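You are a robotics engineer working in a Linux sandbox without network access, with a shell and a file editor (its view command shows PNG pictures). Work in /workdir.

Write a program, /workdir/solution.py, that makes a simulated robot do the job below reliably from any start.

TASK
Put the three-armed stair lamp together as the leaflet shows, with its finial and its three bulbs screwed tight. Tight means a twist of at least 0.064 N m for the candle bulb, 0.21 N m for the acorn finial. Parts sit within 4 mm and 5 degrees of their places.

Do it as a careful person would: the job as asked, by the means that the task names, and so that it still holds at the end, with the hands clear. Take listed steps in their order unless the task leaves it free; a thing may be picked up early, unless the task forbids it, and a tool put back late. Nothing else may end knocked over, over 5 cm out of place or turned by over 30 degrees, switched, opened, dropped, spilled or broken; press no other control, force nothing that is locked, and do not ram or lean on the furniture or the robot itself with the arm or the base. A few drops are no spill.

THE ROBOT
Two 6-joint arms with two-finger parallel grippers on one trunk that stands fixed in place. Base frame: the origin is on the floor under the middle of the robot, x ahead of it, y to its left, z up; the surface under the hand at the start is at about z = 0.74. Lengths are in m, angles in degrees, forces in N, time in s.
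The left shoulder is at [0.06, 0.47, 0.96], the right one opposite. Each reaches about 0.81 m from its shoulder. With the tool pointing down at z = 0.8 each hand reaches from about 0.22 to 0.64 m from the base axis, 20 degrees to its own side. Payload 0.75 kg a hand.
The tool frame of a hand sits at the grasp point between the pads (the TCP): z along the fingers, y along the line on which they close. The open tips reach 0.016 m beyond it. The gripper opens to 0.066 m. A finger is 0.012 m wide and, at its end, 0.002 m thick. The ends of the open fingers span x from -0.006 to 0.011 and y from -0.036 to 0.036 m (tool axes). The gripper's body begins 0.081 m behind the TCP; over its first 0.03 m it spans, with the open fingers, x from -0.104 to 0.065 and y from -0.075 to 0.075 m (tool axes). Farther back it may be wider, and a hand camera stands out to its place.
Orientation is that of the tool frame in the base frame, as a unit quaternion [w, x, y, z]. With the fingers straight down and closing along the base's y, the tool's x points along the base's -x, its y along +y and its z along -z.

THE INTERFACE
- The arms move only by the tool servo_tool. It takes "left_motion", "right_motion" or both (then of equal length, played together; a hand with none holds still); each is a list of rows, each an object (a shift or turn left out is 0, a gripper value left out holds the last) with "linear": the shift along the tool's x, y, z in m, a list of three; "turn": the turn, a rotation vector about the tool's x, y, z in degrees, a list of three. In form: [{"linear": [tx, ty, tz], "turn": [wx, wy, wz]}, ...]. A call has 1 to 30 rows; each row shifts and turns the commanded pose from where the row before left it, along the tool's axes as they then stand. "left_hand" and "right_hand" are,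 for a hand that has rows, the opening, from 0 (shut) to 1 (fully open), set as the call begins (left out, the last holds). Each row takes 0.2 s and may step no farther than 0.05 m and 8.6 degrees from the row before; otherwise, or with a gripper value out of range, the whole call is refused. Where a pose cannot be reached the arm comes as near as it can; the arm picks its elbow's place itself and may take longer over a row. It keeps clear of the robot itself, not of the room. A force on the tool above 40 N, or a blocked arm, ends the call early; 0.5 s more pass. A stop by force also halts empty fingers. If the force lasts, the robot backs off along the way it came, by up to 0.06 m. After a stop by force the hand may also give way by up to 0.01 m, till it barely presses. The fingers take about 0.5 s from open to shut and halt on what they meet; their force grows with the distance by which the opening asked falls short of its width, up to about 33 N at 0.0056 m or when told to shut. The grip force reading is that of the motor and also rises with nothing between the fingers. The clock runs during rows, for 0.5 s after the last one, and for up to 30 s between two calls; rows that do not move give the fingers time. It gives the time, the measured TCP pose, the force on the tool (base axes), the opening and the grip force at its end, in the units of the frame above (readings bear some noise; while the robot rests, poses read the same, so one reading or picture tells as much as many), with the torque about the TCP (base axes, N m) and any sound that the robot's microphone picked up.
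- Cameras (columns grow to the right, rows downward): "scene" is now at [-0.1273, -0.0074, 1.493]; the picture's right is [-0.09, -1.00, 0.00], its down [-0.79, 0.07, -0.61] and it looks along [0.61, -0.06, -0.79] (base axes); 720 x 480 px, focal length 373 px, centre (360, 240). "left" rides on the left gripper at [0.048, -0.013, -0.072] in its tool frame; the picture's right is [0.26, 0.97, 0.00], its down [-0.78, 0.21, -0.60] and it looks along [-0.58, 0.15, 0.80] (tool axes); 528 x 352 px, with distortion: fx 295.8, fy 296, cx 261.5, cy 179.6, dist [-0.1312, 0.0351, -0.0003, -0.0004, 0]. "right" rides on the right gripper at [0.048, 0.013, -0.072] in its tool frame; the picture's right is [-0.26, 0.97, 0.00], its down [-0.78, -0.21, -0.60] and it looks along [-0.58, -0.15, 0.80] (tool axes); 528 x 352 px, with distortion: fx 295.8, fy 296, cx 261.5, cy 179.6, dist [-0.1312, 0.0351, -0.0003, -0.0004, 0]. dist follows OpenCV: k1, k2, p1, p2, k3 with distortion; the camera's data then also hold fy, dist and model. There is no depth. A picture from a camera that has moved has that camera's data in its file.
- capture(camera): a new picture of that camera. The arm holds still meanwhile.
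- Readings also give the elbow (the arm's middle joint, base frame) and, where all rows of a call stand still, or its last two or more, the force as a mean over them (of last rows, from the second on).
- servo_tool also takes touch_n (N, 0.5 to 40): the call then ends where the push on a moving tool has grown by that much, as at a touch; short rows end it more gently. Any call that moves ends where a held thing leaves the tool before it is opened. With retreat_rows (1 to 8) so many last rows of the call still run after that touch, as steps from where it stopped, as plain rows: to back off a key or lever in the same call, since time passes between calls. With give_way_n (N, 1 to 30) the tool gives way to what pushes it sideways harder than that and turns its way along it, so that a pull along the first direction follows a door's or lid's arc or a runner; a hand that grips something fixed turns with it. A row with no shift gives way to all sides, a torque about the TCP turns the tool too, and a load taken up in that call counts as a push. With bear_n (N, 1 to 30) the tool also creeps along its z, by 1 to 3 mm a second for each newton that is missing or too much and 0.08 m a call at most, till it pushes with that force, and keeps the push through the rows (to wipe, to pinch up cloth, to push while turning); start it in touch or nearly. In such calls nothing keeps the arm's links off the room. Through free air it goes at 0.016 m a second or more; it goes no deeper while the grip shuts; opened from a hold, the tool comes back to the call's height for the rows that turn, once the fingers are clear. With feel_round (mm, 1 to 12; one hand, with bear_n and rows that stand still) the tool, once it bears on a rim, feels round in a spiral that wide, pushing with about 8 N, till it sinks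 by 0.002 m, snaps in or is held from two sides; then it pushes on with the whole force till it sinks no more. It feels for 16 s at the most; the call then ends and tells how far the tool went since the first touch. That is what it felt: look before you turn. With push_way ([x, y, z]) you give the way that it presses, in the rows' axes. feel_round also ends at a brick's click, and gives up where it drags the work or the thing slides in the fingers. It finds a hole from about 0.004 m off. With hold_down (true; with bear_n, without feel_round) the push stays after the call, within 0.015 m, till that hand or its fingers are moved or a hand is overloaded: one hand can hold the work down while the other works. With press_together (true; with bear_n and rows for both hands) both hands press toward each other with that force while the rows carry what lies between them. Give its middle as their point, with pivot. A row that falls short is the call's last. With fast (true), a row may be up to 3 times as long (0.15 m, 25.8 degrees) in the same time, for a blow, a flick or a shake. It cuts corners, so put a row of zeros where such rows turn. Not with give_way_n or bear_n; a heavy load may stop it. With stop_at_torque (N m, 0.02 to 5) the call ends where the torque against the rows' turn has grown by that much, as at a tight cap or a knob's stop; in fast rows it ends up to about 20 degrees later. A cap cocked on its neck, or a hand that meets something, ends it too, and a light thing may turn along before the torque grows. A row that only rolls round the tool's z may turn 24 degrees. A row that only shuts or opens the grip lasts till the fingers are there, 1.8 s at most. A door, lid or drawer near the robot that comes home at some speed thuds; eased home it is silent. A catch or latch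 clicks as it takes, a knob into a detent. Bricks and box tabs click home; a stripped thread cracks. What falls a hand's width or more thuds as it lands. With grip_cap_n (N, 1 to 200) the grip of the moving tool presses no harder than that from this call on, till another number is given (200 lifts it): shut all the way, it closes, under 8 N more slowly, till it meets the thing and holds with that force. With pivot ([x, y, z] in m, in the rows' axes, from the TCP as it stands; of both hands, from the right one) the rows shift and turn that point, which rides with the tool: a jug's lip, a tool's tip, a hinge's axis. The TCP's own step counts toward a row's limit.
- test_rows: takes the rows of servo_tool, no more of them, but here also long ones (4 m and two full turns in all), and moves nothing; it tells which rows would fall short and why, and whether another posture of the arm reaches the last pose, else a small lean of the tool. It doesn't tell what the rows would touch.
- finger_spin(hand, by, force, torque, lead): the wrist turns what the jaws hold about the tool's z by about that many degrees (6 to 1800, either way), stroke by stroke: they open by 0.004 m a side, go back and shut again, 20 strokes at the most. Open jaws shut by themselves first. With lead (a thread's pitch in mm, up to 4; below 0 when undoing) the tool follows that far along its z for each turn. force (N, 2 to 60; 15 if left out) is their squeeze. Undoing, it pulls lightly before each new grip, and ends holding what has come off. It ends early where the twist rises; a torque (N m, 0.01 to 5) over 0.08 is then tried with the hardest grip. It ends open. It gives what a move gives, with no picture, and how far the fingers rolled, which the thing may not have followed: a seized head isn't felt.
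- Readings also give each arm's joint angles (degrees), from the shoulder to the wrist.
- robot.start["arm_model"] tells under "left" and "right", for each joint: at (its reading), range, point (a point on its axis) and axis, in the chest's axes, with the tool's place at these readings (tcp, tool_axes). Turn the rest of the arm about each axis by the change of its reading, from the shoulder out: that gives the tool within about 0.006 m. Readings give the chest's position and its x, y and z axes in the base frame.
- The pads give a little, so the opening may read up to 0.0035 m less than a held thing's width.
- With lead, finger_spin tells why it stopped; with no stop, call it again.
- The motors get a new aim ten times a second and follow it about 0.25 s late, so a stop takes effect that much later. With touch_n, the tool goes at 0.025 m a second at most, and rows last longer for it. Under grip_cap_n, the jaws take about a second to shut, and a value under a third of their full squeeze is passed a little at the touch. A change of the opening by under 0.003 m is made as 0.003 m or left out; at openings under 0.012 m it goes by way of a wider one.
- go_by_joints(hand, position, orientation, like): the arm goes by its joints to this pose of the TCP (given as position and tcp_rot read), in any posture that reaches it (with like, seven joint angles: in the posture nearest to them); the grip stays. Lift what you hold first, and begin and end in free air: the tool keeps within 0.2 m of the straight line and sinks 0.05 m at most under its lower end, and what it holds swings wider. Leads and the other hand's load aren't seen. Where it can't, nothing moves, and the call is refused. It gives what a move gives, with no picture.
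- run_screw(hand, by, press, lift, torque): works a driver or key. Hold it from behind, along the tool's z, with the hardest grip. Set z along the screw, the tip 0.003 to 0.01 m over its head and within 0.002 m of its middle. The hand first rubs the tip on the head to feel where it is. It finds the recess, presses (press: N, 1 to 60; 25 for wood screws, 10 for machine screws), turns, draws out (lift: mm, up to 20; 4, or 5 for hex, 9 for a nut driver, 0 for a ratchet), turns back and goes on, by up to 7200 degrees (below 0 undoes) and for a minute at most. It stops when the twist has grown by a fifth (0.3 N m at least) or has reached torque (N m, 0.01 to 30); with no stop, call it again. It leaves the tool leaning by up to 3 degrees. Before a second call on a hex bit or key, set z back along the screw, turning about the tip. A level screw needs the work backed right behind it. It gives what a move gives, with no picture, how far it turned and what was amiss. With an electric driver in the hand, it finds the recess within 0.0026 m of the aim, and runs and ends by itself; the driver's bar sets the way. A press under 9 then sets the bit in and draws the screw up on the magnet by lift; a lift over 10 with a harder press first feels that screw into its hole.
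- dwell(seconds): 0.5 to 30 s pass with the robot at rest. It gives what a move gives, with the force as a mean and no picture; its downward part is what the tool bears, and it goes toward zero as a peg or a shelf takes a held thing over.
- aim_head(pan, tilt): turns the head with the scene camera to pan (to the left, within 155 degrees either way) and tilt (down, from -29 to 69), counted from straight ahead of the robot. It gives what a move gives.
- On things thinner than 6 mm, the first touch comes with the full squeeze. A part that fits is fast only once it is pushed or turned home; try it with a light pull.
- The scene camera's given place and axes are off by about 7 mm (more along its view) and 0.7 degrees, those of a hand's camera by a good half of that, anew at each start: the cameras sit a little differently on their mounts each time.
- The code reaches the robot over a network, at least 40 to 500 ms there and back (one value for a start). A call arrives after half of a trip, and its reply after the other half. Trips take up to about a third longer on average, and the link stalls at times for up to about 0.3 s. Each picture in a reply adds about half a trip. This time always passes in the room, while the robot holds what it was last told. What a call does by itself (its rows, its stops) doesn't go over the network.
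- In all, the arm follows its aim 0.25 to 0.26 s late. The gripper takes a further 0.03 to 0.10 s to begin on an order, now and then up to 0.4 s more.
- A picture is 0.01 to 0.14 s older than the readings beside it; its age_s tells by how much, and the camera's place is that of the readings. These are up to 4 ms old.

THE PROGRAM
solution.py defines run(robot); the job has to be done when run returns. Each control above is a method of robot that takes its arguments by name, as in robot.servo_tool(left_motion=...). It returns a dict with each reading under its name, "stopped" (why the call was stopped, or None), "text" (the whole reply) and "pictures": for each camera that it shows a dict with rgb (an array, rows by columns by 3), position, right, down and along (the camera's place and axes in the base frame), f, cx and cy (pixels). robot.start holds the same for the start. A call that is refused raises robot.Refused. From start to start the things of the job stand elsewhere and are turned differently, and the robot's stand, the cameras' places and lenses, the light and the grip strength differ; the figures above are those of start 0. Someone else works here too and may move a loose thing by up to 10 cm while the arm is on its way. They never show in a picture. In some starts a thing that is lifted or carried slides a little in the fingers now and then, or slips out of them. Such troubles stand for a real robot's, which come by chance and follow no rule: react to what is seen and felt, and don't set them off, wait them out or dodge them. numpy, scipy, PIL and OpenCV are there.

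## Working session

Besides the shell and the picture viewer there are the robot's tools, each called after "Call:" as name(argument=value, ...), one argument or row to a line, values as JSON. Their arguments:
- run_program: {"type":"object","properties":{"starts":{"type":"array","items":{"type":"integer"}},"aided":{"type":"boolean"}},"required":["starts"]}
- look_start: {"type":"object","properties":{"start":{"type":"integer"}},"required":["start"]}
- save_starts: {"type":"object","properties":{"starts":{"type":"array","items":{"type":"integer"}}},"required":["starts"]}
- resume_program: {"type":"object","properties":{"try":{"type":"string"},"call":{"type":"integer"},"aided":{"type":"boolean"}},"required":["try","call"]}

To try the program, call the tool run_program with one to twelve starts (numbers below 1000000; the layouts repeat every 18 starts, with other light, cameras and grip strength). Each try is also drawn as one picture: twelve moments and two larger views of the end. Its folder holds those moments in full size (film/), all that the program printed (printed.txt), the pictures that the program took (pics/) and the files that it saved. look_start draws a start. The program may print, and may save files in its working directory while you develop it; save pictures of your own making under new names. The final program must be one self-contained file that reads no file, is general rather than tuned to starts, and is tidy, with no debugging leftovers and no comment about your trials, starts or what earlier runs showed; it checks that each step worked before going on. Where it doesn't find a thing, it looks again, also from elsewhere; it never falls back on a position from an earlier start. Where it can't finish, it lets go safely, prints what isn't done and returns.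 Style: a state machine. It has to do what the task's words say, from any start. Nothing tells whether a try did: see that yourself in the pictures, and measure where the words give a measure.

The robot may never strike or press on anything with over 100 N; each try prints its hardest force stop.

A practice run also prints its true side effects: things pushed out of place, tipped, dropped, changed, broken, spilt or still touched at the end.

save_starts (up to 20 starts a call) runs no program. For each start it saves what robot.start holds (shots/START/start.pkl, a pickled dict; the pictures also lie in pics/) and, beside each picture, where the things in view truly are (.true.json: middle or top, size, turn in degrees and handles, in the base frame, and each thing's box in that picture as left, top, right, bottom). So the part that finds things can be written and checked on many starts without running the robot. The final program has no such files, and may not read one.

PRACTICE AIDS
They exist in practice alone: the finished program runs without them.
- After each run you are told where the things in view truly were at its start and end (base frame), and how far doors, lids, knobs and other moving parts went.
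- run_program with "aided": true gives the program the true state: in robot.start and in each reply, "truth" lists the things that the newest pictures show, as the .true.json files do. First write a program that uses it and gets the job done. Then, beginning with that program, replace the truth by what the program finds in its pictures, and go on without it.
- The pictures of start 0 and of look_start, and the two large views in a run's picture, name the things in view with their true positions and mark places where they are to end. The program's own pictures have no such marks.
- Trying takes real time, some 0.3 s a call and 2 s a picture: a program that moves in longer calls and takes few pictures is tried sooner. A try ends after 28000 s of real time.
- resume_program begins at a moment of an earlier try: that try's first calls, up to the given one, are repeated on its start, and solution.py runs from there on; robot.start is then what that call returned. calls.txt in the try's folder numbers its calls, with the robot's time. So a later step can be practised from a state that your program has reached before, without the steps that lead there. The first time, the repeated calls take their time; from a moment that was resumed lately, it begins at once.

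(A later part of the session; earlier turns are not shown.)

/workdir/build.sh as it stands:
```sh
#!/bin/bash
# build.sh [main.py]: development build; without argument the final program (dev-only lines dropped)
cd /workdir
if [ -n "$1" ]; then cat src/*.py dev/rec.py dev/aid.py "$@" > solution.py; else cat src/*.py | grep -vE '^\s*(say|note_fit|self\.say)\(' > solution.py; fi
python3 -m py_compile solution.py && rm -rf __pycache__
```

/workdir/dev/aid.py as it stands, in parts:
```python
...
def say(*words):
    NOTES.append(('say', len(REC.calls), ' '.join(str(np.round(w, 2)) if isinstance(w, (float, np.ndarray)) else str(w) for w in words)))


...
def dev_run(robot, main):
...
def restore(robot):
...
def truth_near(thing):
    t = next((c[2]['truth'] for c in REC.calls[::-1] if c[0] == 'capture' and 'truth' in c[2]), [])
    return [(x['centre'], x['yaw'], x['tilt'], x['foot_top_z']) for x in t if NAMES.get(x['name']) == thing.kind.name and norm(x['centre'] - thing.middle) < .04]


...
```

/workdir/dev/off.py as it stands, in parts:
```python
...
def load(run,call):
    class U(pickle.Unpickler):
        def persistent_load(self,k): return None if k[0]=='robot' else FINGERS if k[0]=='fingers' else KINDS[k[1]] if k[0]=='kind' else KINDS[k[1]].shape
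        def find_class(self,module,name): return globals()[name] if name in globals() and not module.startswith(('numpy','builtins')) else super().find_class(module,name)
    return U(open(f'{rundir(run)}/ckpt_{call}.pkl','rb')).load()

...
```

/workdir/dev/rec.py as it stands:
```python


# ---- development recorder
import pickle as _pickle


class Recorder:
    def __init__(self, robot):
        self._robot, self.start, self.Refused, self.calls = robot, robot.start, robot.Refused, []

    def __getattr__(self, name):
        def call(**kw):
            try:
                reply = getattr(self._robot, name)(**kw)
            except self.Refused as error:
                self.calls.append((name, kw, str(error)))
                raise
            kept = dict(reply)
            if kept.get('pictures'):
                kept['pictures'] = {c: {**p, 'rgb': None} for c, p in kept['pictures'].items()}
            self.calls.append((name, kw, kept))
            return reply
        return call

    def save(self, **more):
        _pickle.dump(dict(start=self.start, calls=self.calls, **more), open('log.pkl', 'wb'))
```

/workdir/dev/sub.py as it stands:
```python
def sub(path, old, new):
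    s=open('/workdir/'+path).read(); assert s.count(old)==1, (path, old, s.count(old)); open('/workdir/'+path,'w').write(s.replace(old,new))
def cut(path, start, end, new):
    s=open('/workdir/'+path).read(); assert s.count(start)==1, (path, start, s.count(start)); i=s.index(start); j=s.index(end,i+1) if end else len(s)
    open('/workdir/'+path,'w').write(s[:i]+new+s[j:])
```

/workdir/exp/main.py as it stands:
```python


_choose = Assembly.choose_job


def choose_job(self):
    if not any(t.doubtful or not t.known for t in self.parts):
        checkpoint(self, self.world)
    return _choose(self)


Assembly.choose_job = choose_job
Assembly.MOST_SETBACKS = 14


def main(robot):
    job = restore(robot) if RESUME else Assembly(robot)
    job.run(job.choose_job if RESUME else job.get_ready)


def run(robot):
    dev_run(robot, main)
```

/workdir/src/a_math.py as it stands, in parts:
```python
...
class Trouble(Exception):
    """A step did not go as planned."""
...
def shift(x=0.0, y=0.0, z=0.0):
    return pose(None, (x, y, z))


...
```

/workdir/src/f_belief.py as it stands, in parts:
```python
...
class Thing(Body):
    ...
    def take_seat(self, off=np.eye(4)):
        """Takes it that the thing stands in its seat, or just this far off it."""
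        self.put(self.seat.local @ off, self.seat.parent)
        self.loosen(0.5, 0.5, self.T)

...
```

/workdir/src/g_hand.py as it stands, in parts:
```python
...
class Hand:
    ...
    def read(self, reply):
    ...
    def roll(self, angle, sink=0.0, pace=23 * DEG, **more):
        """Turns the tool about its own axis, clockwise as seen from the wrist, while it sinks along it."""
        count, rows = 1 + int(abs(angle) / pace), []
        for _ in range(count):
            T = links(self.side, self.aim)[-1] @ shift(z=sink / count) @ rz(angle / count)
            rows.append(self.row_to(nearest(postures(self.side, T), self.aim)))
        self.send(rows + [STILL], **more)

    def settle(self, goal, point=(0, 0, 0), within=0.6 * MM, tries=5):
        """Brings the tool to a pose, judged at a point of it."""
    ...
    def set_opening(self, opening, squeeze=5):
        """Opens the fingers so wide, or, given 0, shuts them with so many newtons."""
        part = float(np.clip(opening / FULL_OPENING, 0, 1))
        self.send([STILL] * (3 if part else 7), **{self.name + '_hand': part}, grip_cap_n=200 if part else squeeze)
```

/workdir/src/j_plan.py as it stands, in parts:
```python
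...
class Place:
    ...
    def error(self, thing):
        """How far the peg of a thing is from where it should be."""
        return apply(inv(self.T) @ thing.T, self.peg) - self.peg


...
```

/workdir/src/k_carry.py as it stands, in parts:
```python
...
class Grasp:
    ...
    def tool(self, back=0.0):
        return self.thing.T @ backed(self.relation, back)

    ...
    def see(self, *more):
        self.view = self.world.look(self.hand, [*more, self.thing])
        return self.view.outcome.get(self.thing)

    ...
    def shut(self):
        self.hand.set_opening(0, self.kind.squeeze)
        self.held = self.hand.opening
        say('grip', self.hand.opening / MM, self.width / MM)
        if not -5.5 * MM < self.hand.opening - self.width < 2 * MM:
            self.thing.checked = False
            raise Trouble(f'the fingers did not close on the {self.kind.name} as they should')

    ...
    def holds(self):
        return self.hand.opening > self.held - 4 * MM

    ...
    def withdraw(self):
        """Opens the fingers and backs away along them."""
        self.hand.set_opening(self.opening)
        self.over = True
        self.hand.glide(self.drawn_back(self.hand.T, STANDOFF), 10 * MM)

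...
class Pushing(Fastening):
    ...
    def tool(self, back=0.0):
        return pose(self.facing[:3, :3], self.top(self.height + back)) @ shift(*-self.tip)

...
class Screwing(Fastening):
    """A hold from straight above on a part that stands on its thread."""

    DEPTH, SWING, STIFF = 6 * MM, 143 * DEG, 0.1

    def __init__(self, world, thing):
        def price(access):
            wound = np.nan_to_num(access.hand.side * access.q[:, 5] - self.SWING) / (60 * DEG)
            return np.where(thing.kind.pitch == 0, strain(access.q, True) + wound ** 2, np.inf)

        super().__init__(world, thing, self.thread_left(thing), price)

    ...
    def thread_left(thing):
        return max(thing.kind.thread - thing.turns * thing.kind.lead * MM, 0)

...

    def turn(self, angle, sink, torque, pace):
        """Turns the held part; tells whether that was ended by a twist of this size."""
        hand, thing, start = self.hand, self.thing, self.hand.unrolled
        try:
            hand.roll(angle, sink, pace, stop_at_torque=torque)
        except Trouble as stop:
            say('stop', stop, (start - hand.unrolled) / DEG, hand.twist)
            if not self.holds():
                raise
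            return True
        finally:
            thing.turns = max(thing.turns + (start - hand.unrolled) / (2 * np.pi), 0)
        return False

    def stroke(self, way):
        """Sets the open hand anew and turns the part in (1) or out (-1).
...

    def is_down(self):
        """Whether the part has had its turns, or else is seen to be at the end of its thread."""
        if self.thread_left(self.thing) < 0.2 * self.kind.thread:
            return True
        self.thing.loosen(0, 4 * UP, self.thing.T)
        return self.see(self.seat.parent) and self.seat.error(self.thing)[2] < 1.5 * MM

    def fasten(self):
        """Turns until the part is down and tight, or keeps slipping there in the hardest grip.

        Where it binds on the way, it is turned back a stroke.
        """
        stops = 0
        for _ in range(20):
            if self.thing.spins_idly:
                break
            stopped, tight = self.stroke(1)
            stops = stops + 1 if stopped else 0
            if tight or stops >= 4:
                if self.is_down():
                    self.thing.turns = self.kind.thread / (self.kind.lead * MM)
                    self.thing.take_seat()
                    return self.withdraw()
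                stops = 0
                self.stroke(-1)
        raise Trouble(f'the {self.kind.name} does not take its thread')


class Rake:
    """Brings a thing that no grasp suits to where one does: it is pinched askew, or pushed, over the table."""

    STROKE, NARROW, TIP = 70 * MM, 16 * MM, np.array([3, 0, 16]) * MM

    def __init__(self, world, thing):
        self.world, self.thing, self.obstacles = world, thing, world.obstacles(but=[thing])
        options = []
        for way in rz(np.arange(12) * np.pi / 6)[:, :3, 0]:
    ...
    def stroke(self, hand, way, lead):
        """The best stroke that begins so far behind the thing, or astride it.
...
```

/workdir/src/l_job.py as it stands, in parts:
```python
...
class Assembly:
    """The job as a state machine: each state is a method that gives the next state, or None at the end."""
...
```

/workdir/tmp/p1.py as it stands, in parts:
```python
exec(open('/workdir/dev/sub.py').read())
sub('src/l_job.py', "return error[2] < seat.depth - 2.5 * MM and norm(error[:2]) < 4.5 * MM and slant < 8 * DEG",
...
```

```bash
cd /workdir && cat src/g_hand.py && cat exp/x10.py && cat dev/tw2.py && cat dev/resume.sh
```

```text
# ---------------------------------------------------------------- the hands

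STIFFNESS = np.array([1.5, 5.5, 4.0, 1.2, 2.0, 0.25]) / DEG
FREE_TORQUE = np.array([1.0, 1.7, 2.0, 0.45, 1.6, 0.3])
PARKED = np.array([5, -25, 115, 0, 80, 0]) * DEG
STILL = {'linear': [0.0, 0.0, 0.0]}


def outreach(q):
    """How far the upper arm, the forearm and the hand each stand out level, away from the shoulder."""
    slope = q[1] + q[2]
    hand = np.sin(slope) * np.cos(q[4]) + np.cos(slope) * np.sin(q[4]) * np.cos(q[3])
    return UPPER_ARM * np.sin(q[1]) + ELBOW_OFFSET * np.cos(q[1]), FOREARM * np.sin(slope), WRIST_TO_TCP * hand


def usual_sag(q):
    """How far each joint hangs beyond its aim under the arm's weight."""
    upper, fore, hand = outreach(q)
    return np.array([0, 4 * upper + 1.1 * fore + 0.9 * hand, 2.2 * fore + 0.6 * hand, 0, 1.5 * hand, 0]) * DEG


def friction(q):
    """How far each joint trails its aim before it moves; for the shoulder, that grows with the arm's reach."""
    return np.array([0.25, 1.5 * max(sum(outreach(q)[:2]), 0.25), 0.43, 0.12, 0.1, 0.25]) * DEG


def finger_section(z):
    """The limits x0, x1, y0, y1 of the finger on the +y side at depth z, y counted from its pad (mm)."""
    return np.array([-1.7, 8.2, -0.26, 1.32]) + (16 - z) / 56 * np.array([-19.4, 11.6, 5.16, 23.28])


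def finger_balls():
    balls = [(x, 16, z, 14) for x in (-10, 5, 20) for z in (-53, -69)]
    for z in (15.2, 12, 8, 3, -3, -10, -18, -27, -38):
        x0, x1, y0, y1 = finger_section(z)
        r = (y1 - y0) / 2
        balls += [(x, y0 + r, z, r) for x in np.linspace(x0 + 0.8 * r, x1 - 0.8 * r, 3)]
    return np.array(balls) * MM


FINGER_BALLS = finger_balls()
BODY_BALLS = MM * np.array([(x, y, -96, 17) for x in (-9, 9) for y in range(-66, 67, 22)]
                           + [(x, y, z, 19) for x in (-92, -68) for y in (-10, 10) for z in (-114, -138)]
                           + [(53, -13, -85, 19), (53, 13, -85, 19), (33, 0, -100, 20), (-40, 0, -125, 22),
                              (0, 0, -130, 33), (0, 0, -165, 33), (0, 0, -200, 38)])


def gripper_balls(opening):
    """Balls (x, y, z, radius) that cover the gripper, in the tool frame."""
    finger = FINGER_BALLS + (0, opening / 2, 0, 0)
    return np.vstack([BODY_BALLS, finger, finger * (1, -1, 1, 1)])


def limb_balls(frames):
    """Centres of seven balls along the forearm, from the elbow on, and of five along the upper arm."""
    return np.concatenate([apply(frames[2], np.outer(np.linspace(0, 0.26, 7), UP)),
                           apply(frames[1], np.outer(np.linspace(0.05, 0.3, 5), UP))], -2)


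LIMB_RADII = np.r_[[0.04] * 5, [0.032] * 2, [0.045] * 5]


class Hand:
    """One arm: its readings, the errors in them, and the aim that its motors hold."""

    def __init__(self, belief, call, start, name):
        self.name, self.call = name, call
        self.side = 1 if name == 'left' else -1
        self.base = Body(belief, np.eye(4))
        self.base.loosen(0.15, 2, shift(*shoulder(self.side)))
        self.offset = Angles(belief, (1.2, 1.5, 1.5, 3, 3, 3))
        self.play = Angles(belief, (0.08, 0.08, 0.1, 0.15, 0.15, 0.15))
        self.q = None
        self.read(start)
        self.given_mount = inv(links(self.side, self.q)[-1]) @ from_picture(start['pictures'][name])
        self.camera = Body(belief, self.given_mount, self)
        self.camera.loosen(0.35, 3.5, self.camera.T)
        self.fingers = Body(belief, np.eye(4), self)
        self.sag, self.slack, self.aim = usual_sag(self.q), np.zeros(6), self.q - usual_sag(self.q)
        self.load = None

    # -- where it is

    def read(self, reply):
        self.opening = reply[self.name + '_grip_width']
        self.take_reading(np.delete(reply[self.name + '_joint angles'], 2) * DEG, 0.03 * DEG,
                          from_reading(reply[self.name + '_position'], reply[self.name + '_tcp_rot']))
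        force = np.array(reply[self.name + '_contact_force'])
        moment = reply[self.name + '_moment'] + np.cross(reply[self.name + '_position'], force)
        self.twist = -links(self.side, self.q)[-1][:3, 2] @ reply[self.name + '_moment']
        self.effort = np.abs(joint_twists(self.side, self.q).T @ np.r_[moment, force] / FREE_TORQUE).max()

    def read_picture(self, picture):
        self.take_reading(self.q, 0.3 * DEG, from_picture(picture) @ inv(self.given_mount))

    def take_reading(self, q, roughly, T):
        """Joint angles that agree best with the rounded angles q and the tool pose T."""
        F = links(self.side, q)[-1]
        scale = np.r_[[0.03 * DEG] * 3, [0.05 * MM] * 3]
        rows = np.vstack([adjoint(inv(F)) @ joint_twists(self.side, q) / scale[:, None], np.eye(6) / roughly])
        q = q + np.linalg.lstsq(rows, np.r_[untwist(inv(F) @ T) / scale, np.zeros(6)], rcond=None)[0]
        if self.q is not None:
            self.play.fade(np.exp(-norm((q - self.q) * (1, 1, 1, 0.5, 0.5, 0.3)) / (30 * DEG)))
        self.q = q

    def frames(self, q):
        return [self.base.T @ f for f in links(self.side, q + self.offset.value + self.play.value)]

    @property
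    def T(self):
        return self.frames(self.q)[-1]

    def jacobian(self):
        J = self.base.jacobian()
        joints = adjoint(self.base.T) @ joint_twists(self.side, self.q + self.offset.value + self.play.value)
        J[:, self.offset.slot] = J[:, self.play.slot] = joints
        return J

    def postures(self, T):
        """The joint readings at which the tool truly has these poses."""
        return postures(self.side, inv(self.base.T) @ T) - self.offset.value - self.play.value

    def posture_near(self, T, q):
        return nearest(self.postures(T), q)

    def balls(self):
        frames, gripper = self.frames(self.q), gripper_balls(self.opening)
        return np.vstack([apply(frames[-1], gripper[:, :3]), limb_balls(frames)]), np.r_[gripper[:, 3], LIMB_RADII]

    # -- moving

    @property
    def rest(self):
        """The posture in which the arm would stand if it touched nothing."""
        return self.aim + self.sag - self.slack

    def lead(self, q):
        """The aim that takes the joints to a posture against their sag and friction."""
        return q - self.sag + np.clip(self.slack + 40 * (q - self.rest), -friction(q), friction(q))

    def note_aim(self, aim):
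        self.slack = np.clip(self.slack + aim - self.aim, -friction(aim), friction(aim))
        self.aim = aim

    def learn_sag(self):
        usual = usual_sag(self.q)
        self.sag = np.clip(self.q + self.slack - self.aim, usual - 3 * DEG, usual + 3 * DEG)

    def arrive_freely(self):
        """After a move through free air the joints should bear no more than their friction."""
        if self.effort > 2.2:
            raise Trouble(f'the {self.name} hand has run into something')
        self.learn_sag()

    def lose_aim(self):
        """After a stop the robot aims at where it stands."""
        self.slack, self.aim = np.zeros(6), self.q

    def jump(self, q):
        """Goes by the joints to a posture, through free air. The joints may swing past their aims and stick there."""
        self.sag = usual_sag(q)
        aim = self.lead(q)
        T = links(self.side, aim)[-1]
        try:
            reply = self.call('go_by_joints', hand=self.name, position=T[:3, 3].tolist(),
                              orientation=np.roll(Rotation.from_matrix(T[:3, :3]).as_quat(), 1).tolist(),
                              like=np.insert(aim / DEG, 2, 0).tolist())
            self.note_aim(aim)
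        except Refusal:
            reply = self.send(self.rows_to(aim, 1 + int(np.abs(aim - self.aim).sum() / (4 * DEG))) + [STILL])
        if reply['stopped'] or np.abs(self.q - q).max() > 6 * DEG:
            self.lose_aim()
            raise Trouble(f'the {self.name} arm did not get where it was sent: {reply["stopped"]}')
        self.slack = np.clip(self.aim + self.sag - self.q, -1.5 * friction(q), 1.5 * friction(q))
        self.arrive_freely()

    def row_to(self, aim):
        step = inv(links(self.side, self.aim)[-1]) @ links(self.side, aim)[-1]
        self.note_aim(aim)
        return {'linear': step[:3, 3].round(7).tolist(), 'turn': (log(step[:3, :3]) / DEG).round(4).tolist()}

    def rows_to(self, aim, least=1):
        """Rows that take the aim there in even steps, each within the limits of a row."""
        distance, angle = gap(links(self.side, self.aim)[-1], links(self.side, aim)[-1])
        count = max(least, 1 + int(max(distance / (45 * MM), angle / (8 * DEG))))
        return [self.row_to(step) for step in np.linspace(self.aim, aim, count + 1)[1:]]

    def send(self, rows, **more):
        for first in range(0, len(rows), 30):
            try:
                reply = self.call('servo_tool', **{self.name + '_motion': rows[first:first + 30]}, **more)
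                if reply['stopped']:
                    raise Trouble(f'the {self.name} hand was stopped: {reply["stopped"]}')
            except Trouble:
                self.lose_aim()
                raise
        return reply

    def give(self, point, force):
        """How far the joints have to be aimed beyond their posture for a point of the tool to push with a force."""
        return np.r_[np.cross(apply(self.T, point), force), force] @ joint_twists(self.side, self.q) / STIFFNESS

    def follow(self, poses, free=True, gives=0):
        """Takes the tool through poses that lie a row apart."""
        path = [self.rest]
        for T in poses:
            path.append(self.posture_near(T, path[-1]))
        if np.isnan(path).any() or np.abs(np.diff(path, axis=0)).max() > 25 * DEG:
            raise Trouble(f'the {self.name} arm cannot follow that path')
        self.send([row for q in np.array(path[1:]) + gives for row in self.rows_to(self.lead(q))] + [STILL])
        if free:
            self.arrive_freely()

    def glide(self, goal, pace=20 * MM, free=True, point=(0, 0, 0)):
        """Turns the tool to a pose while a point of it goes along a straight line, at most pace per row."""
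        start, goal = self.frames(self.rest)[-1] @ shift(*point), goal @ shift(*point)
        distance, angle = gap(start, goal)
        count = int(max(np.ceil(distance / pace), np.ceil(angle / min(5 * DEG, pace / 0.12)), 1))
        self.follow([blend(start, goal, (k + 1) / count) @ inv(shift(*point)) for k in range(count)], free)

    def slide(self, point, path, free=True):
        """Takes a point of the tool through nearby places without turning the aim, which would unsettle the wrist."""
        rows = []
        for goal in path:
            aimed, here = links(self.side, self.aim)[-1], apply(self.frames(self.rest)[-1], point)
            per_shift = np.linalg.solve(joint_twists(self.side, self.aim), np.eye(6)[:, 3:])
            moves = (adjoint(shift(*-here)) @ joint_twists(self.side, self.rest + self.offset.value))[3:]
            d, most = np.zeros(3), friction(self.aim)
            for _ in range(200):
                wanted = self.slack + per_shift @ d
                turn = wanted - np.clip(wanted, -most, most)
                d = np.clip(d + 0.4 * (goal - here - moves @ turn), -26 * MM, 26 * MM)
            aim = nearest(postures(self.side, moved(aimed, d)), self.aim)
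            if np.isnan(aim).any():
                break
            rows.append(self.row_to(aim))
        self.send(rows + [STILL, STILL])
        if len(rows) < len(path):
            raise Trouble(f'the {self.name} arm is at the end of its reach')
        if free:
            self.arrive_freely()

    def slide_to(self, point, goal, pace=4 * MM, free=True):
        here = apply(self.frames(self.rest)[-1], point)
        self.slide(point, np.linspace(here, goal, 2 + int(norm(goal - here) / pace))[1:], free)

    @property
    def unrolled(self):
        """The clockwise roll that takes the last joint to the middle of its range."""
        return self.side * self.aim[5]

    def roll(self, angle, sink=0.0, pace=23 * DEG, **more):
        """Turns the tool about its own axis, clockwise as seen from the wrist, while it sinks along it."""
        count, rows = 1 + int(abs(angle) / pace), []
        for _ in range(count):
            T = links(self.side, self.aim)[-1] @ shift(z=sink / count) @ rz(angle / count)
            rows.append(self.row_to(nearest(postures(self.side, T), self.aim)))
        self.send(rows + [STILL], **more)

    def settle(self, goal, point=(0, 0, 0), within=0.6 * MM, tries=5):
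        """Brings the tool to a pose, judged at a point of it."""
        for attempt in range(tries):
            off = apply(goal, point) - apply(self.T, point)
            if gap(self.T, goal)[1] > 1.0 * DEG * (1 + attempt / 4) or norm(off) > 6 * MM:
                self.glide(goal, 8 * MM)
            elif norm(off * (1, 1, 0.6)) > within:
                self.slide_to(point, apply(goal, point))

    def relax(self):
        """Takes the strain out of an arm that presses on something."""
        self.send(self.rows_to(self.q - self.sag, 3))
        self.slack = np.zeros(6)

    def set_opening(self, opening, squeeze=5):
        """Opens the fingers so wide, or, given 0, shuts them with so many newtons."""
        part = float(np.clip(opening / FULL_OPENING, 0, 1))
        self.send([STILL] * (3 if part else 7), **{self.name + '_hand': part}, grip_cap_n=200 if part else squeeze)
import numpy as np
from scipy.spatial.transform import Rotation
S={'linear':[0,0,0]}
def run(robot):
    h='left'
    def go(rows,**k): return robot.servo_tool(**{h+'_motion':rows},**k)
    def tw(r):
        z=Rotation.from_quat(np.roll(r[h+'_tcp_rot'],-1)).as_matrix()[:,2]
        return -z@r[h+'_moment']
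    def yaw():
        t=[x for x in robot.capture(camera=h).get('truth',[]) if 'finial' in x['name']]
        return t[0]['yaw'] if t else None
    def turn(a,pace=8,**k):
        n=int(np.ceil(abs(a)/pace)); return go([{'turn':[0,0,a/n]}]*n+[S],**k)
    def trace(n,step,every=4):
        out=[]
        for k in range(n):
            r=go([{'turn':[0,0,step]},S,S])
            out.append(f"{r[h+'_joint angles'][6]:.1f}:{tw(r):.2f}/{r[h+'_grip_width']*1000:.1f}"+(f" Y{yaw()}" if k%every==every-1 else ''))
        print(' '.join(out)); print('   pos',r[h+'_position'],'g',r[h+'_finger_force'])
    def opn(): go([S]*3,**{h+'_hand':0.76},grip_cap_n=200)
    def shut(): return go([S]*7,**{h+'_hand':0.0},grip_cap_n=200)
    turn(150); print('free running'); trace(8,1.5,8)
    turn(30); print('seat'); trace(36,1.5,3)
    opn(); print('open, forward'); trace(6,1.5,99); print('open, back'); trace(6,-1.5,99)
    turn(-200,23)
    for k in range(3):
        r=shut(); print('regrip',r[h+'_grip_width']); trace(22,1.5,11); opn(); turn(7)
    for level in (0.21,0.21,0.21,0.225,0.225,0.225,0.24,0.24,0.24):
        b=shut(); r=turn(24,3,stop_at_torque=level)
        print(level,b[h+'_grip_width'],(r['stopped'] or 'no stop')[:20],round(b[h+'_joint angles'][6]-r[h+'_joint angles'][6],1),r[h+'_grip_width'],yaw())
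        opn(); turn(-11)
    r=shut(); print('loosen',r[h+'_grip_width']); trace(24,-1.5,3); opn()
# tw2.py 'RUN*' : the finial's tightening calls
import sys,pickle,glob,re,numpy as np
for pat in sys.argv[1:]:
  for d in sorted(glob.glob(f'/workdir/runs/{pat}')):
    L=pickle.load(open(d+'/log.pkl','rb')); out=[]; yaws=[]
    C=L['calls']
    for i,c in enumerate(C):
        if c[0]=='servo_tool' and c[1].get('stop_at_torque',0)>0.2 and isinstance(c[2],dict):
            h='left' if 'left_motion' in c[1] else 'right'; r=c[2]; b=C[i-1][2]
            g=b[h+'_finger_force']
            dq=r[h+'_joint angles'][6]-b[h+'_joint angles'][6]
            row=re.search(r'row (\d+)',r['stopped'] or '')
            out.append(f"g{g:.0f} w{b[h+'_grip_width']*1000:.1f}>{r[h+'_grip_width']*1000:.1f} {'row'+row[1] if row else 'SLIP'} dq{abs(dq):.0f} d{np.linalg.norm(np.subtract(r[h+'_position'],b[h+'_position']))*1000:.1f} Mz{r[h+'_moment'][2]:.2f}")
    print(d[-11:],' | '.join(out))
#!/bin/bash
# resume.sh RUN CALL : append that checkpoint to the dev solution.py
python3 - "$1" "$2" <<'P'
import sys,glob,base64,zlib
d=glob.glob(f'/workdir/runs/*{sys.argv[1]}')[-1]
b=base64.b64encode(zlib.compress(open(f'{d}/ckpt_{sys.argv[2]}.pkl','rb').read())).decode()
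open('/workdir/solution.py','a').write(f'\nRESUMED_AT, RESUME = {sys.argv[2]}, "{b}"\n')
P
```

```bash
cd /workdir
python3 dev/tw2.py '027*' 2>&1 | cut -c1-200 | head -70
```

```text
27_start100 g26 w27.7>27.8 row3 dq4 d0.2 Mz-0.10
27_start101 g33 w27.9>27.9 row3 dq2 d0.5 Mz-0.21
27_start102 g33 w28.5>27.7 row9 dq24 d3.6 Mz-0.22
027_start90 g22 w28.1>26.2 SLIP dq30 d6.7 Mz0.00 | g22 w27.8>25.9 SLIP dq29 d6.7 Mz0.21 | g22 w28.1>27.6 SLIP dq29 d0.6 Mz0.21 | g22 w27.8>25.9 SLIP dq29 d7.0 Mz0.11
027_start91 g32 w28.0>27.6 row11 dq29 d0.8 Mz-0.01
027_start92 
027_start93 g33 w28.2>28.3 row3 dq2 d0.5 Mz-0.22
027_start94 g21 w28.1>28.1 row4 dq9 d0.5 Mz-0.06
027_start95 g32 w28.1>28.1 row3 dq5 d0.1 Mz-0.16
027_start96 g32 w27.5>27.5 row3 dq5 d0.2 Mz-0.18
027_start97 g27 w28.5>27.7 row9 dq21 d2.5 Mz-0.36
027_start98 g22 w27.8>26.9 SLIP dq30 d6.1 Mz0.07 | g23 w27.6>26.0 SLIP dq30 d7.2 Mz0.13 | g21 w27.6>27.6 row4 dq8 d0.4 Mz-0.22
```

```bash
cd /workdir && ls runs | tail -5; cat runs/028*/printed.txt | cut -c1-900; grep -n "finial" src/d_parts.py
```

```text
027_start95
027_start96
027_start97
027_start98
028_start90
free running
-6.9:0.10/28.3 -8.2:0.06/28.3 -9.8:0.04/28.3 -11.2:0.09/28.3 -12.8:0.13/28.3 -14.3:0.08/28.3 -15.6:0.08/28.3 -17.3:0.05/28.3 Y-172.0
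   pos [0.3413, 0.078, 0.9393] g 22.2
seat
-49.2:0.08/28.3 -50.4:0.07/28.3 -52.1:0.14/28.3 Y153.0 -53.2:0.14/28.3 -55.0:0.12/28.3 -56.3:0.09/28.3 Y149.0 -57.8:0.08/28.3 -59.5:0.12/28.3 -60.7:0.09/28.3 Y144.0 -62.7:0.09/28.3 -64.0:0.09/28.3 -65.0:0.13/28.3 Y139.0 -66.8:0.13/28.3 -68.3:0.23/28.3 -69.8:0.24/28.3 Y135.0 -70.9:0.26/28.3 -72.4:0.22/28.3 -74.0:0.25/28.3 Y133.0 -75.5:0.21/28.3 -77.0:0.20/28.3 -78.6:0.17/28.3 Y132.0 -80.5:0.04/28.3 -82.2:0.06/28.1 -83.4:0.13/27.8 Y132.0 -84.9:0.09/27.4 -86.3:0.11/27.1 -87.7:0.15/26.9 Y132.0 -89.1:0.15/26.9 -90.6:0.18/26.9 -92.2:0.17/26.9 Y132.0 -93.7:0.26/26.9 -95.1:0.09/26.6 -96.9:0.18/26.6 Y131.0 -97.8:0.20/26.6 -99.7:0.07/26.2 -100.8:0.20/25.9 Y130.0
   pos [0.3465, 0.0795, 0.9399] g 21.7
open, forward
-102.9:0.05/49.9 -104.4:0.05/49.9 -105.7:0.04/49.9 -107.5:0.01/49.9 -109.0:0.05/49.9 -110.4:0.04/49.9
   pos [0.3407, 0.0763, 0.9399] g 0.1
open, back
-109.7:-0.05/49.9 -108.3:-0.02/49.9 -106.7:-0.04/49.9 -105.1:-0.04/49.9 -103.7:-0.03/49.9 -102.3:-0.05/49.9
   pos [0.34, 0.0764, 0.94] g 0.1
regrip 0.0286
97.2:0.18/28.6 96.0:0.18/28.6 94.5:0.18/28.6 92.7:0.10/28.6 91.4:0.16/28.6 89.9:0.12/28.3 88.5:0.04/28.3 86.5:0.05/28.3 85.1:0.04/28.1 83.8:0.04/27.8 82.2:0.13/27.8 Y130.0 81.1:0.17/27.6 79.2:0.29/27.6 78.4:0.31/27.6 76.7:0.30/27.6 75.4:0.35/27.6 74.1:0.40/27.6 71.7:0.32/27.8 70.7:0.29/28.1 69.1:0.27/28.1 67.3:0.26/28.3 66.1:0.26/28.3 Y126.0
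   pos [0.3381, 0.076, 0.9403] g 22.3
regrip 0.0286
57.2:0.17/28.6 55.8:0.18/28.6 54.4:0.15/28.6 52.9:0.16/28.3 51.1:0.15/28.3 49.5:0.10/28.3 47.9:0.10/28.1 47.0:0.12/28.1 45.2:0.13/27.8 44.1:0.23/27.8 42.5:0.22/27.8 Y126.0 40.9:0.27/27.8 39.7:0.33/27.8 38.0:0.35/27.8 36.4:0.24/28.1 35.2:0.29/28.1 33.4:0.23/28.3 31.6:0.20/28.3 30.1:0.18/28.3 28.8:0.24/28.3 27.4:0.23/28.3 25.9:0.25/28.3 Y125.0
   pos [0.338, 0.0768, 0.9405] g 21.8
regrip 0.0286
17.5:0.18/28.6 15.9:0.13/28.3 14.3:0.08/28.3 12.9:0.17/28.3 11.4:0.18/28.3 10.1:0.12/28.3 8.2:0.19/28.1 7.0:0.21/28.1 5.8:0.22/28.1 4.2:0.31/28.1 2.7:0.27/28.3 Y124.0 1.0:0.23/28.3 -0.3:0.28/28.3 -2.3:0.24/28.1 -3.7:0.22/28.1 -5.3:0.15/28.3 -6.6:0.20/28.3 -8.1:0.21/28.3 -9.7:0.23/28.3 -11.2:0.27/28.3 -12.4:0.25/28.3 -13.9:0.28/28.3 Y124.0
   pos [0.338, 0.0778, 0.9407] g 22.5
0.21 0.0286 stopped in row 9 (le 22.8 0.0281 124.0
0.21 0.0281 stopped in row 9 (le 21.2 0.0269 123.0
0.21 0.0278 no stop 23.4 0.025 123.0
0.225 0.0269 stopped in row 8 (le 21.6 0.0 123.0
0.225 0.0 no stop 23.5 0.0 123.0
0.225 0.0 no stop 23.5 0.0 123.0
0.24 0.0 no stop 23.3 0.0 123.0
0.24 0.0 no stop 23.7 0.0 120.0
0.24 0.0 no stop 23.4 0.0 117.0
loosen 0.0
-131.1:-0.04/0.0 -129.6:-0.06/0.0 -127.9:-0.07/0.0 Y116.0 -126.7:-0.07/0.0 -125.2:-0.07/0.0 -123.8:-0.04/0.0 Y116.0 -121.7:-0.06/0.0 -120.3:-0.08/0.0 -119.1:-0.05/0.0 Y116.0 -117.8:-0.06/0.0 -116.1:-0.05/0.0 -114.9:-0.05/0.0 Y116.0 -113.1:-0.06/0.0 -111.4:-0.04/0.0 -110.1:-0.04/0.0 Y116.0 -108.4:-0.05/0.0 -107.1:-0.03/0.0 -105.9:-0.06/0.0 Y116.0 -103.9:-0.06/0.0 -102.5:-0.06/0.0 -101.1:-0.06/0.0 Y116.0 -99.5:-0.04/0.0 -98.1:-0.08/0.0 -96.5:-0.06/0.0 Y116.0
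   pos [0.3538, 0.091, 0.943] g 17.0
41:def finial_solids():
151:        tilt, height = {'arm': (8, 6), 'bulb': (2, 1), 'finial': (8, 1), 'leaflet': (1, 1)}.get(self.name, (0.15, 0.2))
156:        return self.rests[{'finial': slice(2), 'arm': slice(1, 3)}.get(self.name, slice(1))]
175:        Kind('finial', finial_solids(), 1, ups=(side, UP, (-0.84, 0, -0.54)), holds=[(18, 9, 28.6, 0, 135)],
```

```bash
cd /workdir && sed -n 100,177p src/d_parts.py && cat dev/tw.py && python3 - <<'E'
import pickle,glob
for d in sorted(glob.glob('/workdir/runs/027*')):
    L=pickle.load(open(d+'/log.pkl','rb'))
    print(L.keys()) if d.endswith('100') else None
E
```

```text
        self.torque, self.lead, self.thread = torque, lead, thread * MM
        self.shape = Shape(solids, grid * MM, roughness * MM)
        self.material = np.bincount(self.shape.material).argmax()
        self.rests = [resting(self.shape, up) for up in ups]
        self.is_part = bool(holds)
        self.choose_probes()
        self.yaw_step = np.clip(10 * MM / self.shape.radius, 4 * DEG, 20 * DEG)
        rows = [(0, 0, height, 0, 0, depth, width, 11, pitch, yaw, 0) for height, depth, width, least, most in holds
                for pitch in np.arange(-135, 136, 7.5) if least <= abs(pitch) <= most
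                for yaw in np.arange(YAWS) * 360 / YAWS]
        if name == 'arm':
            rows += [(-88.1, 0, -34.5, 3.2, 0, 14, 15.6, leeway, pitch, 180 * (pitch > 0), skew)
                     for leeway, skew in ((11, 0), (5, 0), (6, 6), (6, -6))
                     for pitch in (5, 10, 15, 20, 25, -25, -30, -35)]
        rows = np.reshape(rows, (-1, 11)) * np.r_[[MM] * 8, [DEG] * 3]
        self.points, self.width, self.leeway, self.pitch, self.yaw, self.skew = rows[:, :3], *rows[:, 6:].T
        self.squared = np.arange(len(rows))
        for row in np.flatnonzero(self.skew):
            self.squared[row] = np.flatnonzero((self.pitch == self.pitch[row]) & (self.skew == 0))[-1]
        self.opening = np.minimum(self.width + 2 * self.leeway, FULL_OPENING)
        self.grasps = rx(self.skew) @ tool_facing(self.yaw, self.pitch)
        self.grasps[:, :3, 3] = self.points - np.einsum('nij,nj->ni', self.grasps[:, :3, :3], rows[:, 3:6])

    def choose_probes(self):
        """Points whose colours tell of the thing; one of them, the mark, is tried first."""
        coloured = np.flatnonzero(self.shape.skin_material != STEEL)[:120]
        around = self.shape.skin[coloured, None] + np.mgrid[-2:3, -2:3, -2:3].reshape(3, -1).T * MM
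        self.probes = around[np.arange(len(around)), np.argmin(self.shape.distance(around), 1)]
        self.probe_material = self.shape.skin_material[coloured]
        self.probe_weight = np.full(len(coloured), 1 / len(coloured))
        self.mark = self.probes[np.argmin(np.linalg.norm(self.probes - self.shape.centre, axis=1))]
        if self.name in ('arm', 'shade'):
            self.mark = np.array([-88, 0, -35] if self.name == 'arm' else [0, 0, 40]) * MM
        if self.name == 'leaflet':
            border = [(y, 0.0) for y in np.linspace(-0.2, 0.2, 14)]
            border += [(y, z) for y in (-0.21, 0.21) for z in np.linspace(0.02, 0.24, 8)]
            sheet = np.array([(0.568 * z, y, z) for y, z in border])
            inward = unit(np.array([(0.568 * (z == 0), -y * (z > 0), z == 0) for y, z in border]))
            self.probes = np.vstack([sheet + k * MM * inward for k in (6, 14, -6, -14)])
            self.probe_material, self.probe_weight = WHITE, np.repeat([1, 1, -1, -1], len(sheet)) / len(self.probes)
            self.mark = self.probes.mean(0)

    def yaws(self, rest):
        """The turns about the upright in which a rest looks different."""
        if self.is_round and lean(rest) < 1 * DEG:
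            return [0.0]
        least, most = {'leaflet': (-32, 33), 'foot': (0, 120), 'bulb holder': (0, 180)}.get(self.name, (0, 360))
        return np.arange(least * DEG, most * DEG, self.yaw_step)

    def rest_error(self, degrees, millimetres):
        """Turns and shifts by which a thing may differ from a rest, given those in the table's plane."""
        tilt, height = {'arm': (8, 6), 'bulb': (2, 1), 'finial': (8, 1), 'leaflet': (1, 1)}.get(self.name, (0.15, 0.2))
        return np.r_[np.array([tilt, tilt, degrees]) * DEG, np.array([millimetres, millimetres, height]) * MM]

    def stable_rests(self):
        """The rests in which a thing of this kind can be left on the table."""
        return self.rests[{'finial': slice(2), 'arm': slice(1, 3)}.get(self.name, slice(1))]


def catalogue():
    side, nearly_side = (-1, 0, 0), (-1, 0, 0.07)
    fallen = [(x, sign * y, z) for x, y, z in ((0.04, 0.82, 0.57), (0.2, 0.98, 0), (0.21, 0.77, -0.6))
              for sign in (1, -1)]
    kinds = [
        Kind('leaflet', leaflet_solids(), 1, grid=6, is_round=False, roughness=3),
        Kind('arm holder', arm_holder_solids(), 1, grid=2, is_round=False),
        Kind('bulb holder', bulb_holder_solids(), 1, grid=2, is_round=False),
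        Kind('foot', foot_solids(), 1, grid=1.5, holds=[(104, 8, 7.6, 30, 60)], is_round=False),
        Kind('shade', shade_solids(), 3, ups=(UP, nearly_side), holds=[(66, 4, 58, 0, 45), (45, 4, 58, 30, 60)],
             squeeze=16, roughness=0.8),
        Kind('arm', arm_solids(), 3, ups=(UP, *fallen), holds=[(-10, 7, 21.2, 0, 75)], is_round=False),
        Kind('cover', cover_solids(), 1, holds=[(23, 9.5, 25, 0, 45)]),
        Kind('bulb', bulb_solids(), 3, ups=(nearly_side,), holds=[(36, 9, 27, 0, 135)], squeeze=16,
             torque=0.064, lead=2.54, thread=7.6),
        Kind('column', column_solids(), 1, ups=(UP, side), holds=[(48, 2, 27, 0, 30), (34, 9, 25, 30, 135)]),
        Kind('finial', finial_solids(), 1, ups=(side, UP, (-0.84, 0, -0.54)), holds=[(18, 9, 28.6, 0, 135)],
             torque=0.21, lead=1.25, thread=8.0)]
    return {kind.name: kind for kind in kinds}
# tw.py 'RUN*': last stroke of each screwed part, and sounds
import sys,pickle,glob,re
for d in sorted(glob.glob(f'/workdir/runs/{sys.argv[1]}')):
    L=pickle.load(open(d+'/log.pkl','rb')); out=[]; kind=None; last=None
    for n in L['notes']:
        if n[0]!='say': continue
        s=n[2].strip()
        if s.startswith('take '):
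            if last: out.append(last); last=None
            kind=s.split()[1]
        if s.startswith('stroke'):
            w=s.split(); last=f'{kind[0]}:{w[1]}t {w[2][0]}{w[3][0]} {w[4]}'
    if last: out.append(last)
    sounds=[(i+1,m[0]) for i,c in enumerate(L['calls']) if isinstance(c[2],dict) for m in [re.search(r'(?i)(sound|heard)[^\n]*',c[2].get('text',''))] if m]
    print(d[-8:],' | '.join(out),sounds[:6])
dict_keys(['start', 'calls', 'notes'])
```

```bash
cd /workdir && python3 - <<'E'
import pickle,glob
for d in sorted(glob.glob('/workdir/runs/027*')):
    L=pickle.load(open(d+'/log.pkl','rb')); out=''
    for n in L['notes']:
        if n[0]!='say': continue
        s=n[2].strip()
        if s.startswith('take '): out+=' '+s.split()[1][0]+':' if s.split()[1] in('bulb','finial') else ''
        if s.startswith('stroke'):
            w=s.split(); out+={'FF':'.','TF':'s','TT':'T','FT':'?'}[w[2][0]+w[3][0]]
    import re
    print(d[-8:],re.sub(r' [bf]:(?= )','',out))
E
```

```text
start100  f:.......T b:...T b:...T b:...T
start101  f:........T b:...T b:...T b:...T
start102  f:.......T b:...T b:...T b:...T
_start90  f:.......ssss b:...T b:...T b:...T
_start91  f:.......T b:...T b:...T b:...T
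_start92  f:
_start93  f:.......T b:...T b:...T b:...T
_start94  f:.......T b:...T b:...T b:...T
_start95  f:.......T b:...T b:...T b:...T
_start96  f:.......T b:...T b:...T b:...T
_start97  f:.......T b:...T b:...T b:...T
_start98  f:.......ssT b:...T b:...T b:...T
```

```bash
cd /workdir && cat dev/sub.py && python3 - <<'E'
exec(open('/workdir/dev/sub.py').read())
p='/workdir/src/k_carry.py'
s=open(p).read()
a=s.index('    def turn(self, angle, sink, torque, pace):'); b=s.index('    def is_down(self):')
s=s[:a]+'''    def stroke(self, begin, end, torque, pace):
        """Grips the part anew at one roll of the wrist and turns it to another; tells whether this twist ended that."""
        hand, thing = self.hand, self.thing
        hand.roll(hand.unrolled + begin)
        self.facing = hand.T
        self.see(self.seat.parent)
        hand.settle(self.tool(), within=1 * MM, tries=3)
        say('start', (inv(self.tool()) @ hand.T)[:3, 3] / MM, self.seat.error(thing) / MM, hand.q / DEG)
        self.shut()
        stopped, sink = False, (end - begin) / (2 * np.pi) * self.kind.lead * MM + 0.7 * MM
        try:
            hand.roll(end - begin, sink, pace, stop_at_torque=torque)
        except Trouble:
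            if not self.holds():
                raise
            stopped = True
        finally:
            thing.turns = max(thing.turns - (hand.unrolled + begin) / (2 * np.pi), 0)
        say('stroke', thing.turns, stopped, pace < 5 * DEG, torque, hand.twist, self.held / MM, hand.opening / MM, truth_near(thing))
        hand.set_opening(self.opening)
        thing.take_seat(shift(z=self.thread_left(thing)))
        return stopped

    def wind(self, way):
        """Turns the part in (1) or out (-1) by a whole swing of the wrist; tells whether it met a stop."""
        return self.stroke(-way * self.SWING, way * self.SWING, self.STIFF, 8.2 * DEG)

    def is_tight(self):
        """Whether the part withstands more than the twist that is asked for.

        The pads hold that much only on a pair of its facets, so each grip is set at another angle.
        """
        torque = max(self.kind.torque * max(1.15 - 0.04 * self.thing.troubles, 1.03), self.STIFF)
        begins = -self.SWING + self.world.rng.uniform(0, self.FACET) + self.FACET * np.array([0, 0.5, 0.25, 0.75])
        return any(self.stroke(begin, begin + self.FACET, torque, 3 * DEG) for begin in begins)

'''+s[b:]
a=s.index('        """Turns until the part is down and tight, or keeps slipping'); b=s.index('class Rake:')
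s=s[:a]+'''        """Turns until the part is down and tight. Where it binds on the way, it is turned back a stroke."""
        thing, slips = self.thing, 0
        for _ in range(20):
            if thing.spins_idly:
                break
            if not self.wind(1):
                continue
            if not self.is_tight():
                slips += 1
                if slips == 3:
                    raise Trouble(f'the {self.kind.name} slips in the fingers before it is tight')
            elif self.is_down():
                thing.turns = self.kind.thread / (self.kind.lead * MM)
                thing.take_seat()
                return self.withdraw()
            else:
                self.wind(-1)
        raise Trouble(f'the {self.kind.name} does not take its thread')


'''+s[b:]
s=s.replace("DEPTH, SWING, STIFF = 6 * MM, 143 * DEG, 0.1","DEPTH, SWING, FACET, STIFF = 6 * MM, 143 * DEG, 30 * DEG, 0.1")
open(p,'w').write(s)
E
grep -n "spins_idly" -A4 src/f_belief.py; grep -n "squeeze" src/d_parts.py
```

```text
def sub(path, old, new):
    s=open('/workdir/'+path).read(); assert s.count(old)==1, (path, old, s.count(old)); open('/workdir/'+path,'w').write(s.replace(old,new))
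def cut(path, start, end, new):
    s=open('/workdir/'+path).read(); assert s.count(start)==1, (path, start, s.count(start)); i=s.index(start); j=s.index(end,i+1) if end else len(s)
    open('/workdir/'+path,'w').write(s[:i]+new+s[j:])
135:    def spins_idly(self):
136-        """Whether a screwed part has been given far more turns than its thread has."""
137-        return (self.turns - 2.5) * self.kind.lead * MM > 1.5 * self.kind.thread
138-
139-    @property
97:    def __init__(self, name, solids, count, grid=1.0, ups=(UP,), holds=(), squeeze=200, is_round=True,
99:        self.name, self.count, self.is_round, self.squeeze = name, count, is_round, squeeze
169:             squeeze=16, roughness=0.8),
172:        Kind('bulb', bulb_solids(), 3, ups=(nearly_side,), holds=[(36, 9, 27, 0, 135)], squeeze=16,
```

```bash
cd /workdir && python3 - <<'E'
exec(open('/workdir/dev/sub.py').read())
cut('src/k_carry.py','    def stroke(self, begin, end, torque, pace):','    def is_tight(self):','''    def stroke(self, begin, end, torque, pace):
        """Grips the part anew at one roll of the wrist and turns it to another; tells whether this twist ended that."""
        hand = self.hand
        hand.roll(hand.unrolled + begin)
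        self.facing = hand.T
        self.see(self.seat.parent)
        hand.settle(self.tool(), within=1 * MM, tries=3)
        say('start', (inv(self.tool()) @ hand.T)[:3, 3] / MM, self.seat.error(self.thing) / MM, hand.q / DEG)
        self.shut()
        stopped, sink = False, (end - begin) / (2 * np.pi) * self.kind.lead * MM + 0.7 * MM
        try:
            hand.roll(end - begin, sink, pace, stop_at_torque=torque)
        except Trouble:
            if not self.holds():
                raise
            stopped = True
        say('stroke', self.thing.turns, stopped, pace < 5 * DEG, torque, hand.twist, self.held / MM, hand.opening / MM, truth_near(self.thing))
        hand.set_opening(self.opening)
        return stopped

    def wind(self, way):
        """Turns the part in (1) or out (-1) by a whole swing of the wrist; tells whether it met a stop."""
        thing, swing = self.thing, way * self.SWING
        stopped = self.stroke(-swing, swing, self.STIFF, 8.2 * DEG)
        thing.turns = max(thing.turns + (swing - self.hand.unrolled) / (2 * np.pi), 0)
        thing.take_seat(shift(z=self.thread_left(thing)))
        return stopped

''')
sub('src/k_carry.py',"        thing, swing = self.thing, way * self.SWING\n        stopped = self.stroke(-swing, swing, self.STIFF, 8.2 * DEG)\n        thing.turns = max(thing.turns + (swing - self","        thing, end = self.thing, way * self.SWING\n        stopped = self.stroke(-end, end, self.STIFF, 8.2 * DEG)\n        thing.turns = max(thing.turns + (end - self")
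E
cat > exp/x11.py <<'E'


def main(robot):
    job = restore(robot)
    Assembly.STEPS = Assembly.STEPS[:5]
    job.reviewed = True
    job.run(job.choose_job)


def run(robot):
    dev_run(robot, main)
E
cat dev/aid.py | head -80; ./build.sh exp/x11.py && dev/resume.sh 027_start90 473 && ls runs/027_start90 | head -50
```

```text
# ---- development aids
NAMES = {'lamp foot': 'foot', 'lamp arm': 'arm', 'fluted shade': 'shade', 'hub cover': 'cover', 'turned column': 'column',
         'candle bulb': 'bulb', 'acorn finial': 'finial', 'bulb holder': 'bulb holder', 'arm holder': 'arm holder',
         'leaflet': 'leaflet'}
NOTES = []


def say(*words):
    NOTES.append(('say', len(REC.calls), ' '.join(str(np.round(w, 2)) if isinstance(w, (float, np.ndarray)) else str(w) for w in words)))


def note_fit(self, view, thing, fit):
    if fit is not None:
        J = thing.against(view.camera)
        c = adjoint(inv(thing.level_frame) @ thing.T)
        NOTES.append(('fit', len(REC.calls), self.things.index(thing), thing.kind.name, fit.support, fit.edges, c @ fit.step,
                      np.sqrt(np.diag(c @ J @ self.belief.P @ J.T @ c.T)), inv(view.T) @ fit.T))


_look = World.look


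def _look_noted(self, hand=None, first=()):
    view = _look(self, hand, first)
    NOTES.append(('look', len(REC.calls), hand.name if hand else 'scene', view.T.copy(),
                  [(i, t.kind.name, t.T.copy(), view.outcome.get(t, '-')) for i, t in enumerate(self.things) if t.known],
                  [(h.T.copy(), h.opening, h.offset.value.copy()) for h in self.hands]))
    return view


World.look = _look_noted


def dev_run(robot, main):
    global REC
    import traceback
    np.set_printoptions(precision=2, suppress=True, linewidth=200)
    REC = Recorder(robot)
    try:
        main(REC)
    except Exception:
        say(traceback.format_exc())
        print(traceback.format_exc().splitlines()[-1][:200])
    finally:
        REC.save(notes=NOTES)


def _fake_module():
    import sys, types
    m = types.ModuleType(__name__); m.__dict__.update(globals()); sys.modules[__name__] = m


def checkpoint(obj, w):
    import pickle, io
    _fake_module()
    names = {id(w.robot): ('robot', ''), id(w.open_fingers): ('fingers', '')}
    for k, kind in w.kinds.items():
        names[id(kind)], names[id(kind.shape)] = ('kind', k), ('shape', k)
    class P(pickle.Pickler):
        def persistent_id(self, o): return names.get(id(o))
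    with open(f'ckpt_{len(REC.calls) + RESUMED_AT}.pkl', 'wb') as f:
        P(f).dump(obj)


RESUMED_AT, RESUME = 0, None


def restore(robot):
    import pickle, io, base64, zlib
    _fake_module()
    kinds, fingers = catalogue(), Shape(finger_solids())
    class U(pickle.Unpickler):
        def persistent_load(self, k):
            return robot if k[0] == 'robot' else fingers if k[0] == 'fingers' else kinds[k[1]] if k[0] == 'kind' else kinds[k[1]].shape
        def find_class(self, module, name):
            return globals()[name] if name in globals() and not module.startswith(('numpy', 'builtins')) else super().find_class(module, name)
    return U(io.BytesIO(zlib.decompress(base64.b64decode(RESUME)))).load()

calls.txt
ckpt_1012.pkl
ckpt_1050.pkl
ckpt_1064.pkl
ckpt_113.pkl
ckpt_136.pkl
ckpt_157.pkl
ckpt_195.pkl
ckpt_210.pkl
ckpt_245.pkl
ckpt_260.pkl
ckpt_309.pkl
ckpt_329.pkl
ckpt_344.pkl
ckpt_388.pkl
ckpt_440.pkl
ckpt_473.pkl
ckpt_51.pkl
ckpt_578.pkl
ckpt_618.pkl
ckpt_664.pkl
ckpt_697.pkl
ckpt_740.pkl
ckpt_776.pkl
ckpt_81.pkl
ckpt_822.pkl
ckpt_937.pkl
ckpt_979.pkl
film
film.png
log.pkl
pics
printed.txt
solution.py
```

```bash
cd /workdir && sed -i 's/STEPS\[:5\]/STEPS[:4]/' exp/x11.py && ./build.sh exp/x11.py && dev/resume.sh 027_start90 473
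```

```text
(no output)
```

Call:
resume_program(
  try="027_start90",
  call=473,
  aided=true,
)

```text
start 90: the program ran to its end; ended at 919 s after 89 calls; force stops 0; side effects: none; picture: runs/029_start90/film.png
truly, at the start (base frame, m): lamp foot middle [0.487, 0.046, 0.834], turned 165.0 degrees; lamp arm middle [0.449, 0.46, 0.771], turned -177.0 degrees; fluted shade middle [0.613, -0.27, 0.78], turned 29.0 degrees; lamp arm middle [0.494, 0.286, 0.785], turned 1.0 degrees; fluted shade middle [0.708, -0.379, 0.78], turned -138.0 degrees; lamp arm middle [0.606, 0.316, 0.771], turned 85.0 degrees; fluted shade middle [0.451, -0.441, 0.78], turned 42.0 degrees; hub cover middle [0.334, 0.236, 0.754], turned -26.0 degrees; turned column middle [0.288, 0.383, 0.77], turned -8.0 degrees; candle bulb middle [0.349, 0.032, 0.753], turned -142.0 degrees; candle bulb middle [0.326, -0.117, 0.753], turned -102.0 degrees; candle bulb middle [0.331, -0.273, 0.753], turned -106.0 degrees; acorn finial middle [0.316, -0.209, 0.754], turned -31.0 degrees; bulb holder middle [0.44, -0.25, 0.75], turned -90.0 degrees; arm holder middle [0.489, 0.286, 0.757], turned -89.0 degrees; leaflet middle [0.704, 0.03, 0.873], turned -90.0 degrees
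truly, at the end (base frame, m): lamp foot middle [0.339, 0.079, 0.834], turned 160.0 degrees; lamp arm middle [0.314, 0.01, 0.825], turned -110.0 degrees; fluted shade middle [0.613, -0.27, 0.78], turned 29.0 degrees; lamp arm middle [0.411, 0.092, 0.825], turned 10.0 degrees; fluted shade middle [0.708, -0.379, 0.78], turned -138.0 degrees; lamp arm middle [0.291, 0.136, 0.825], turned 130.0 degrees; fluted shade middle [0.451, -0.441, 0.78], turned 42.0 degrees; hub cover middle [0.339, 0.079, 0.842], turned 78.0 degrees; turned column middle [0.339, 0.079, 0.886], turned -28.0 degrees; candle bulb middle [0.542, -0.129, 0.753], turned 158.0 degrees; candle bulb middle [0.331, -0.119, 0.753], turned -22.0 degrees; candle bulb middle [0.331, -0.273, 0.753], turned -106.0 degrees; acorn finial middle [0.339, 0.079, 0.935], turned 131.0 degrees; arm holder middle [0.489, 0.286, 0.757], turned -89.0 degrees; bulb holder middle [0.44, -0.25, 0.75], turned -90.0 degrees
Not done: shade, shade, shade, bulb, bulb, bulb.
```

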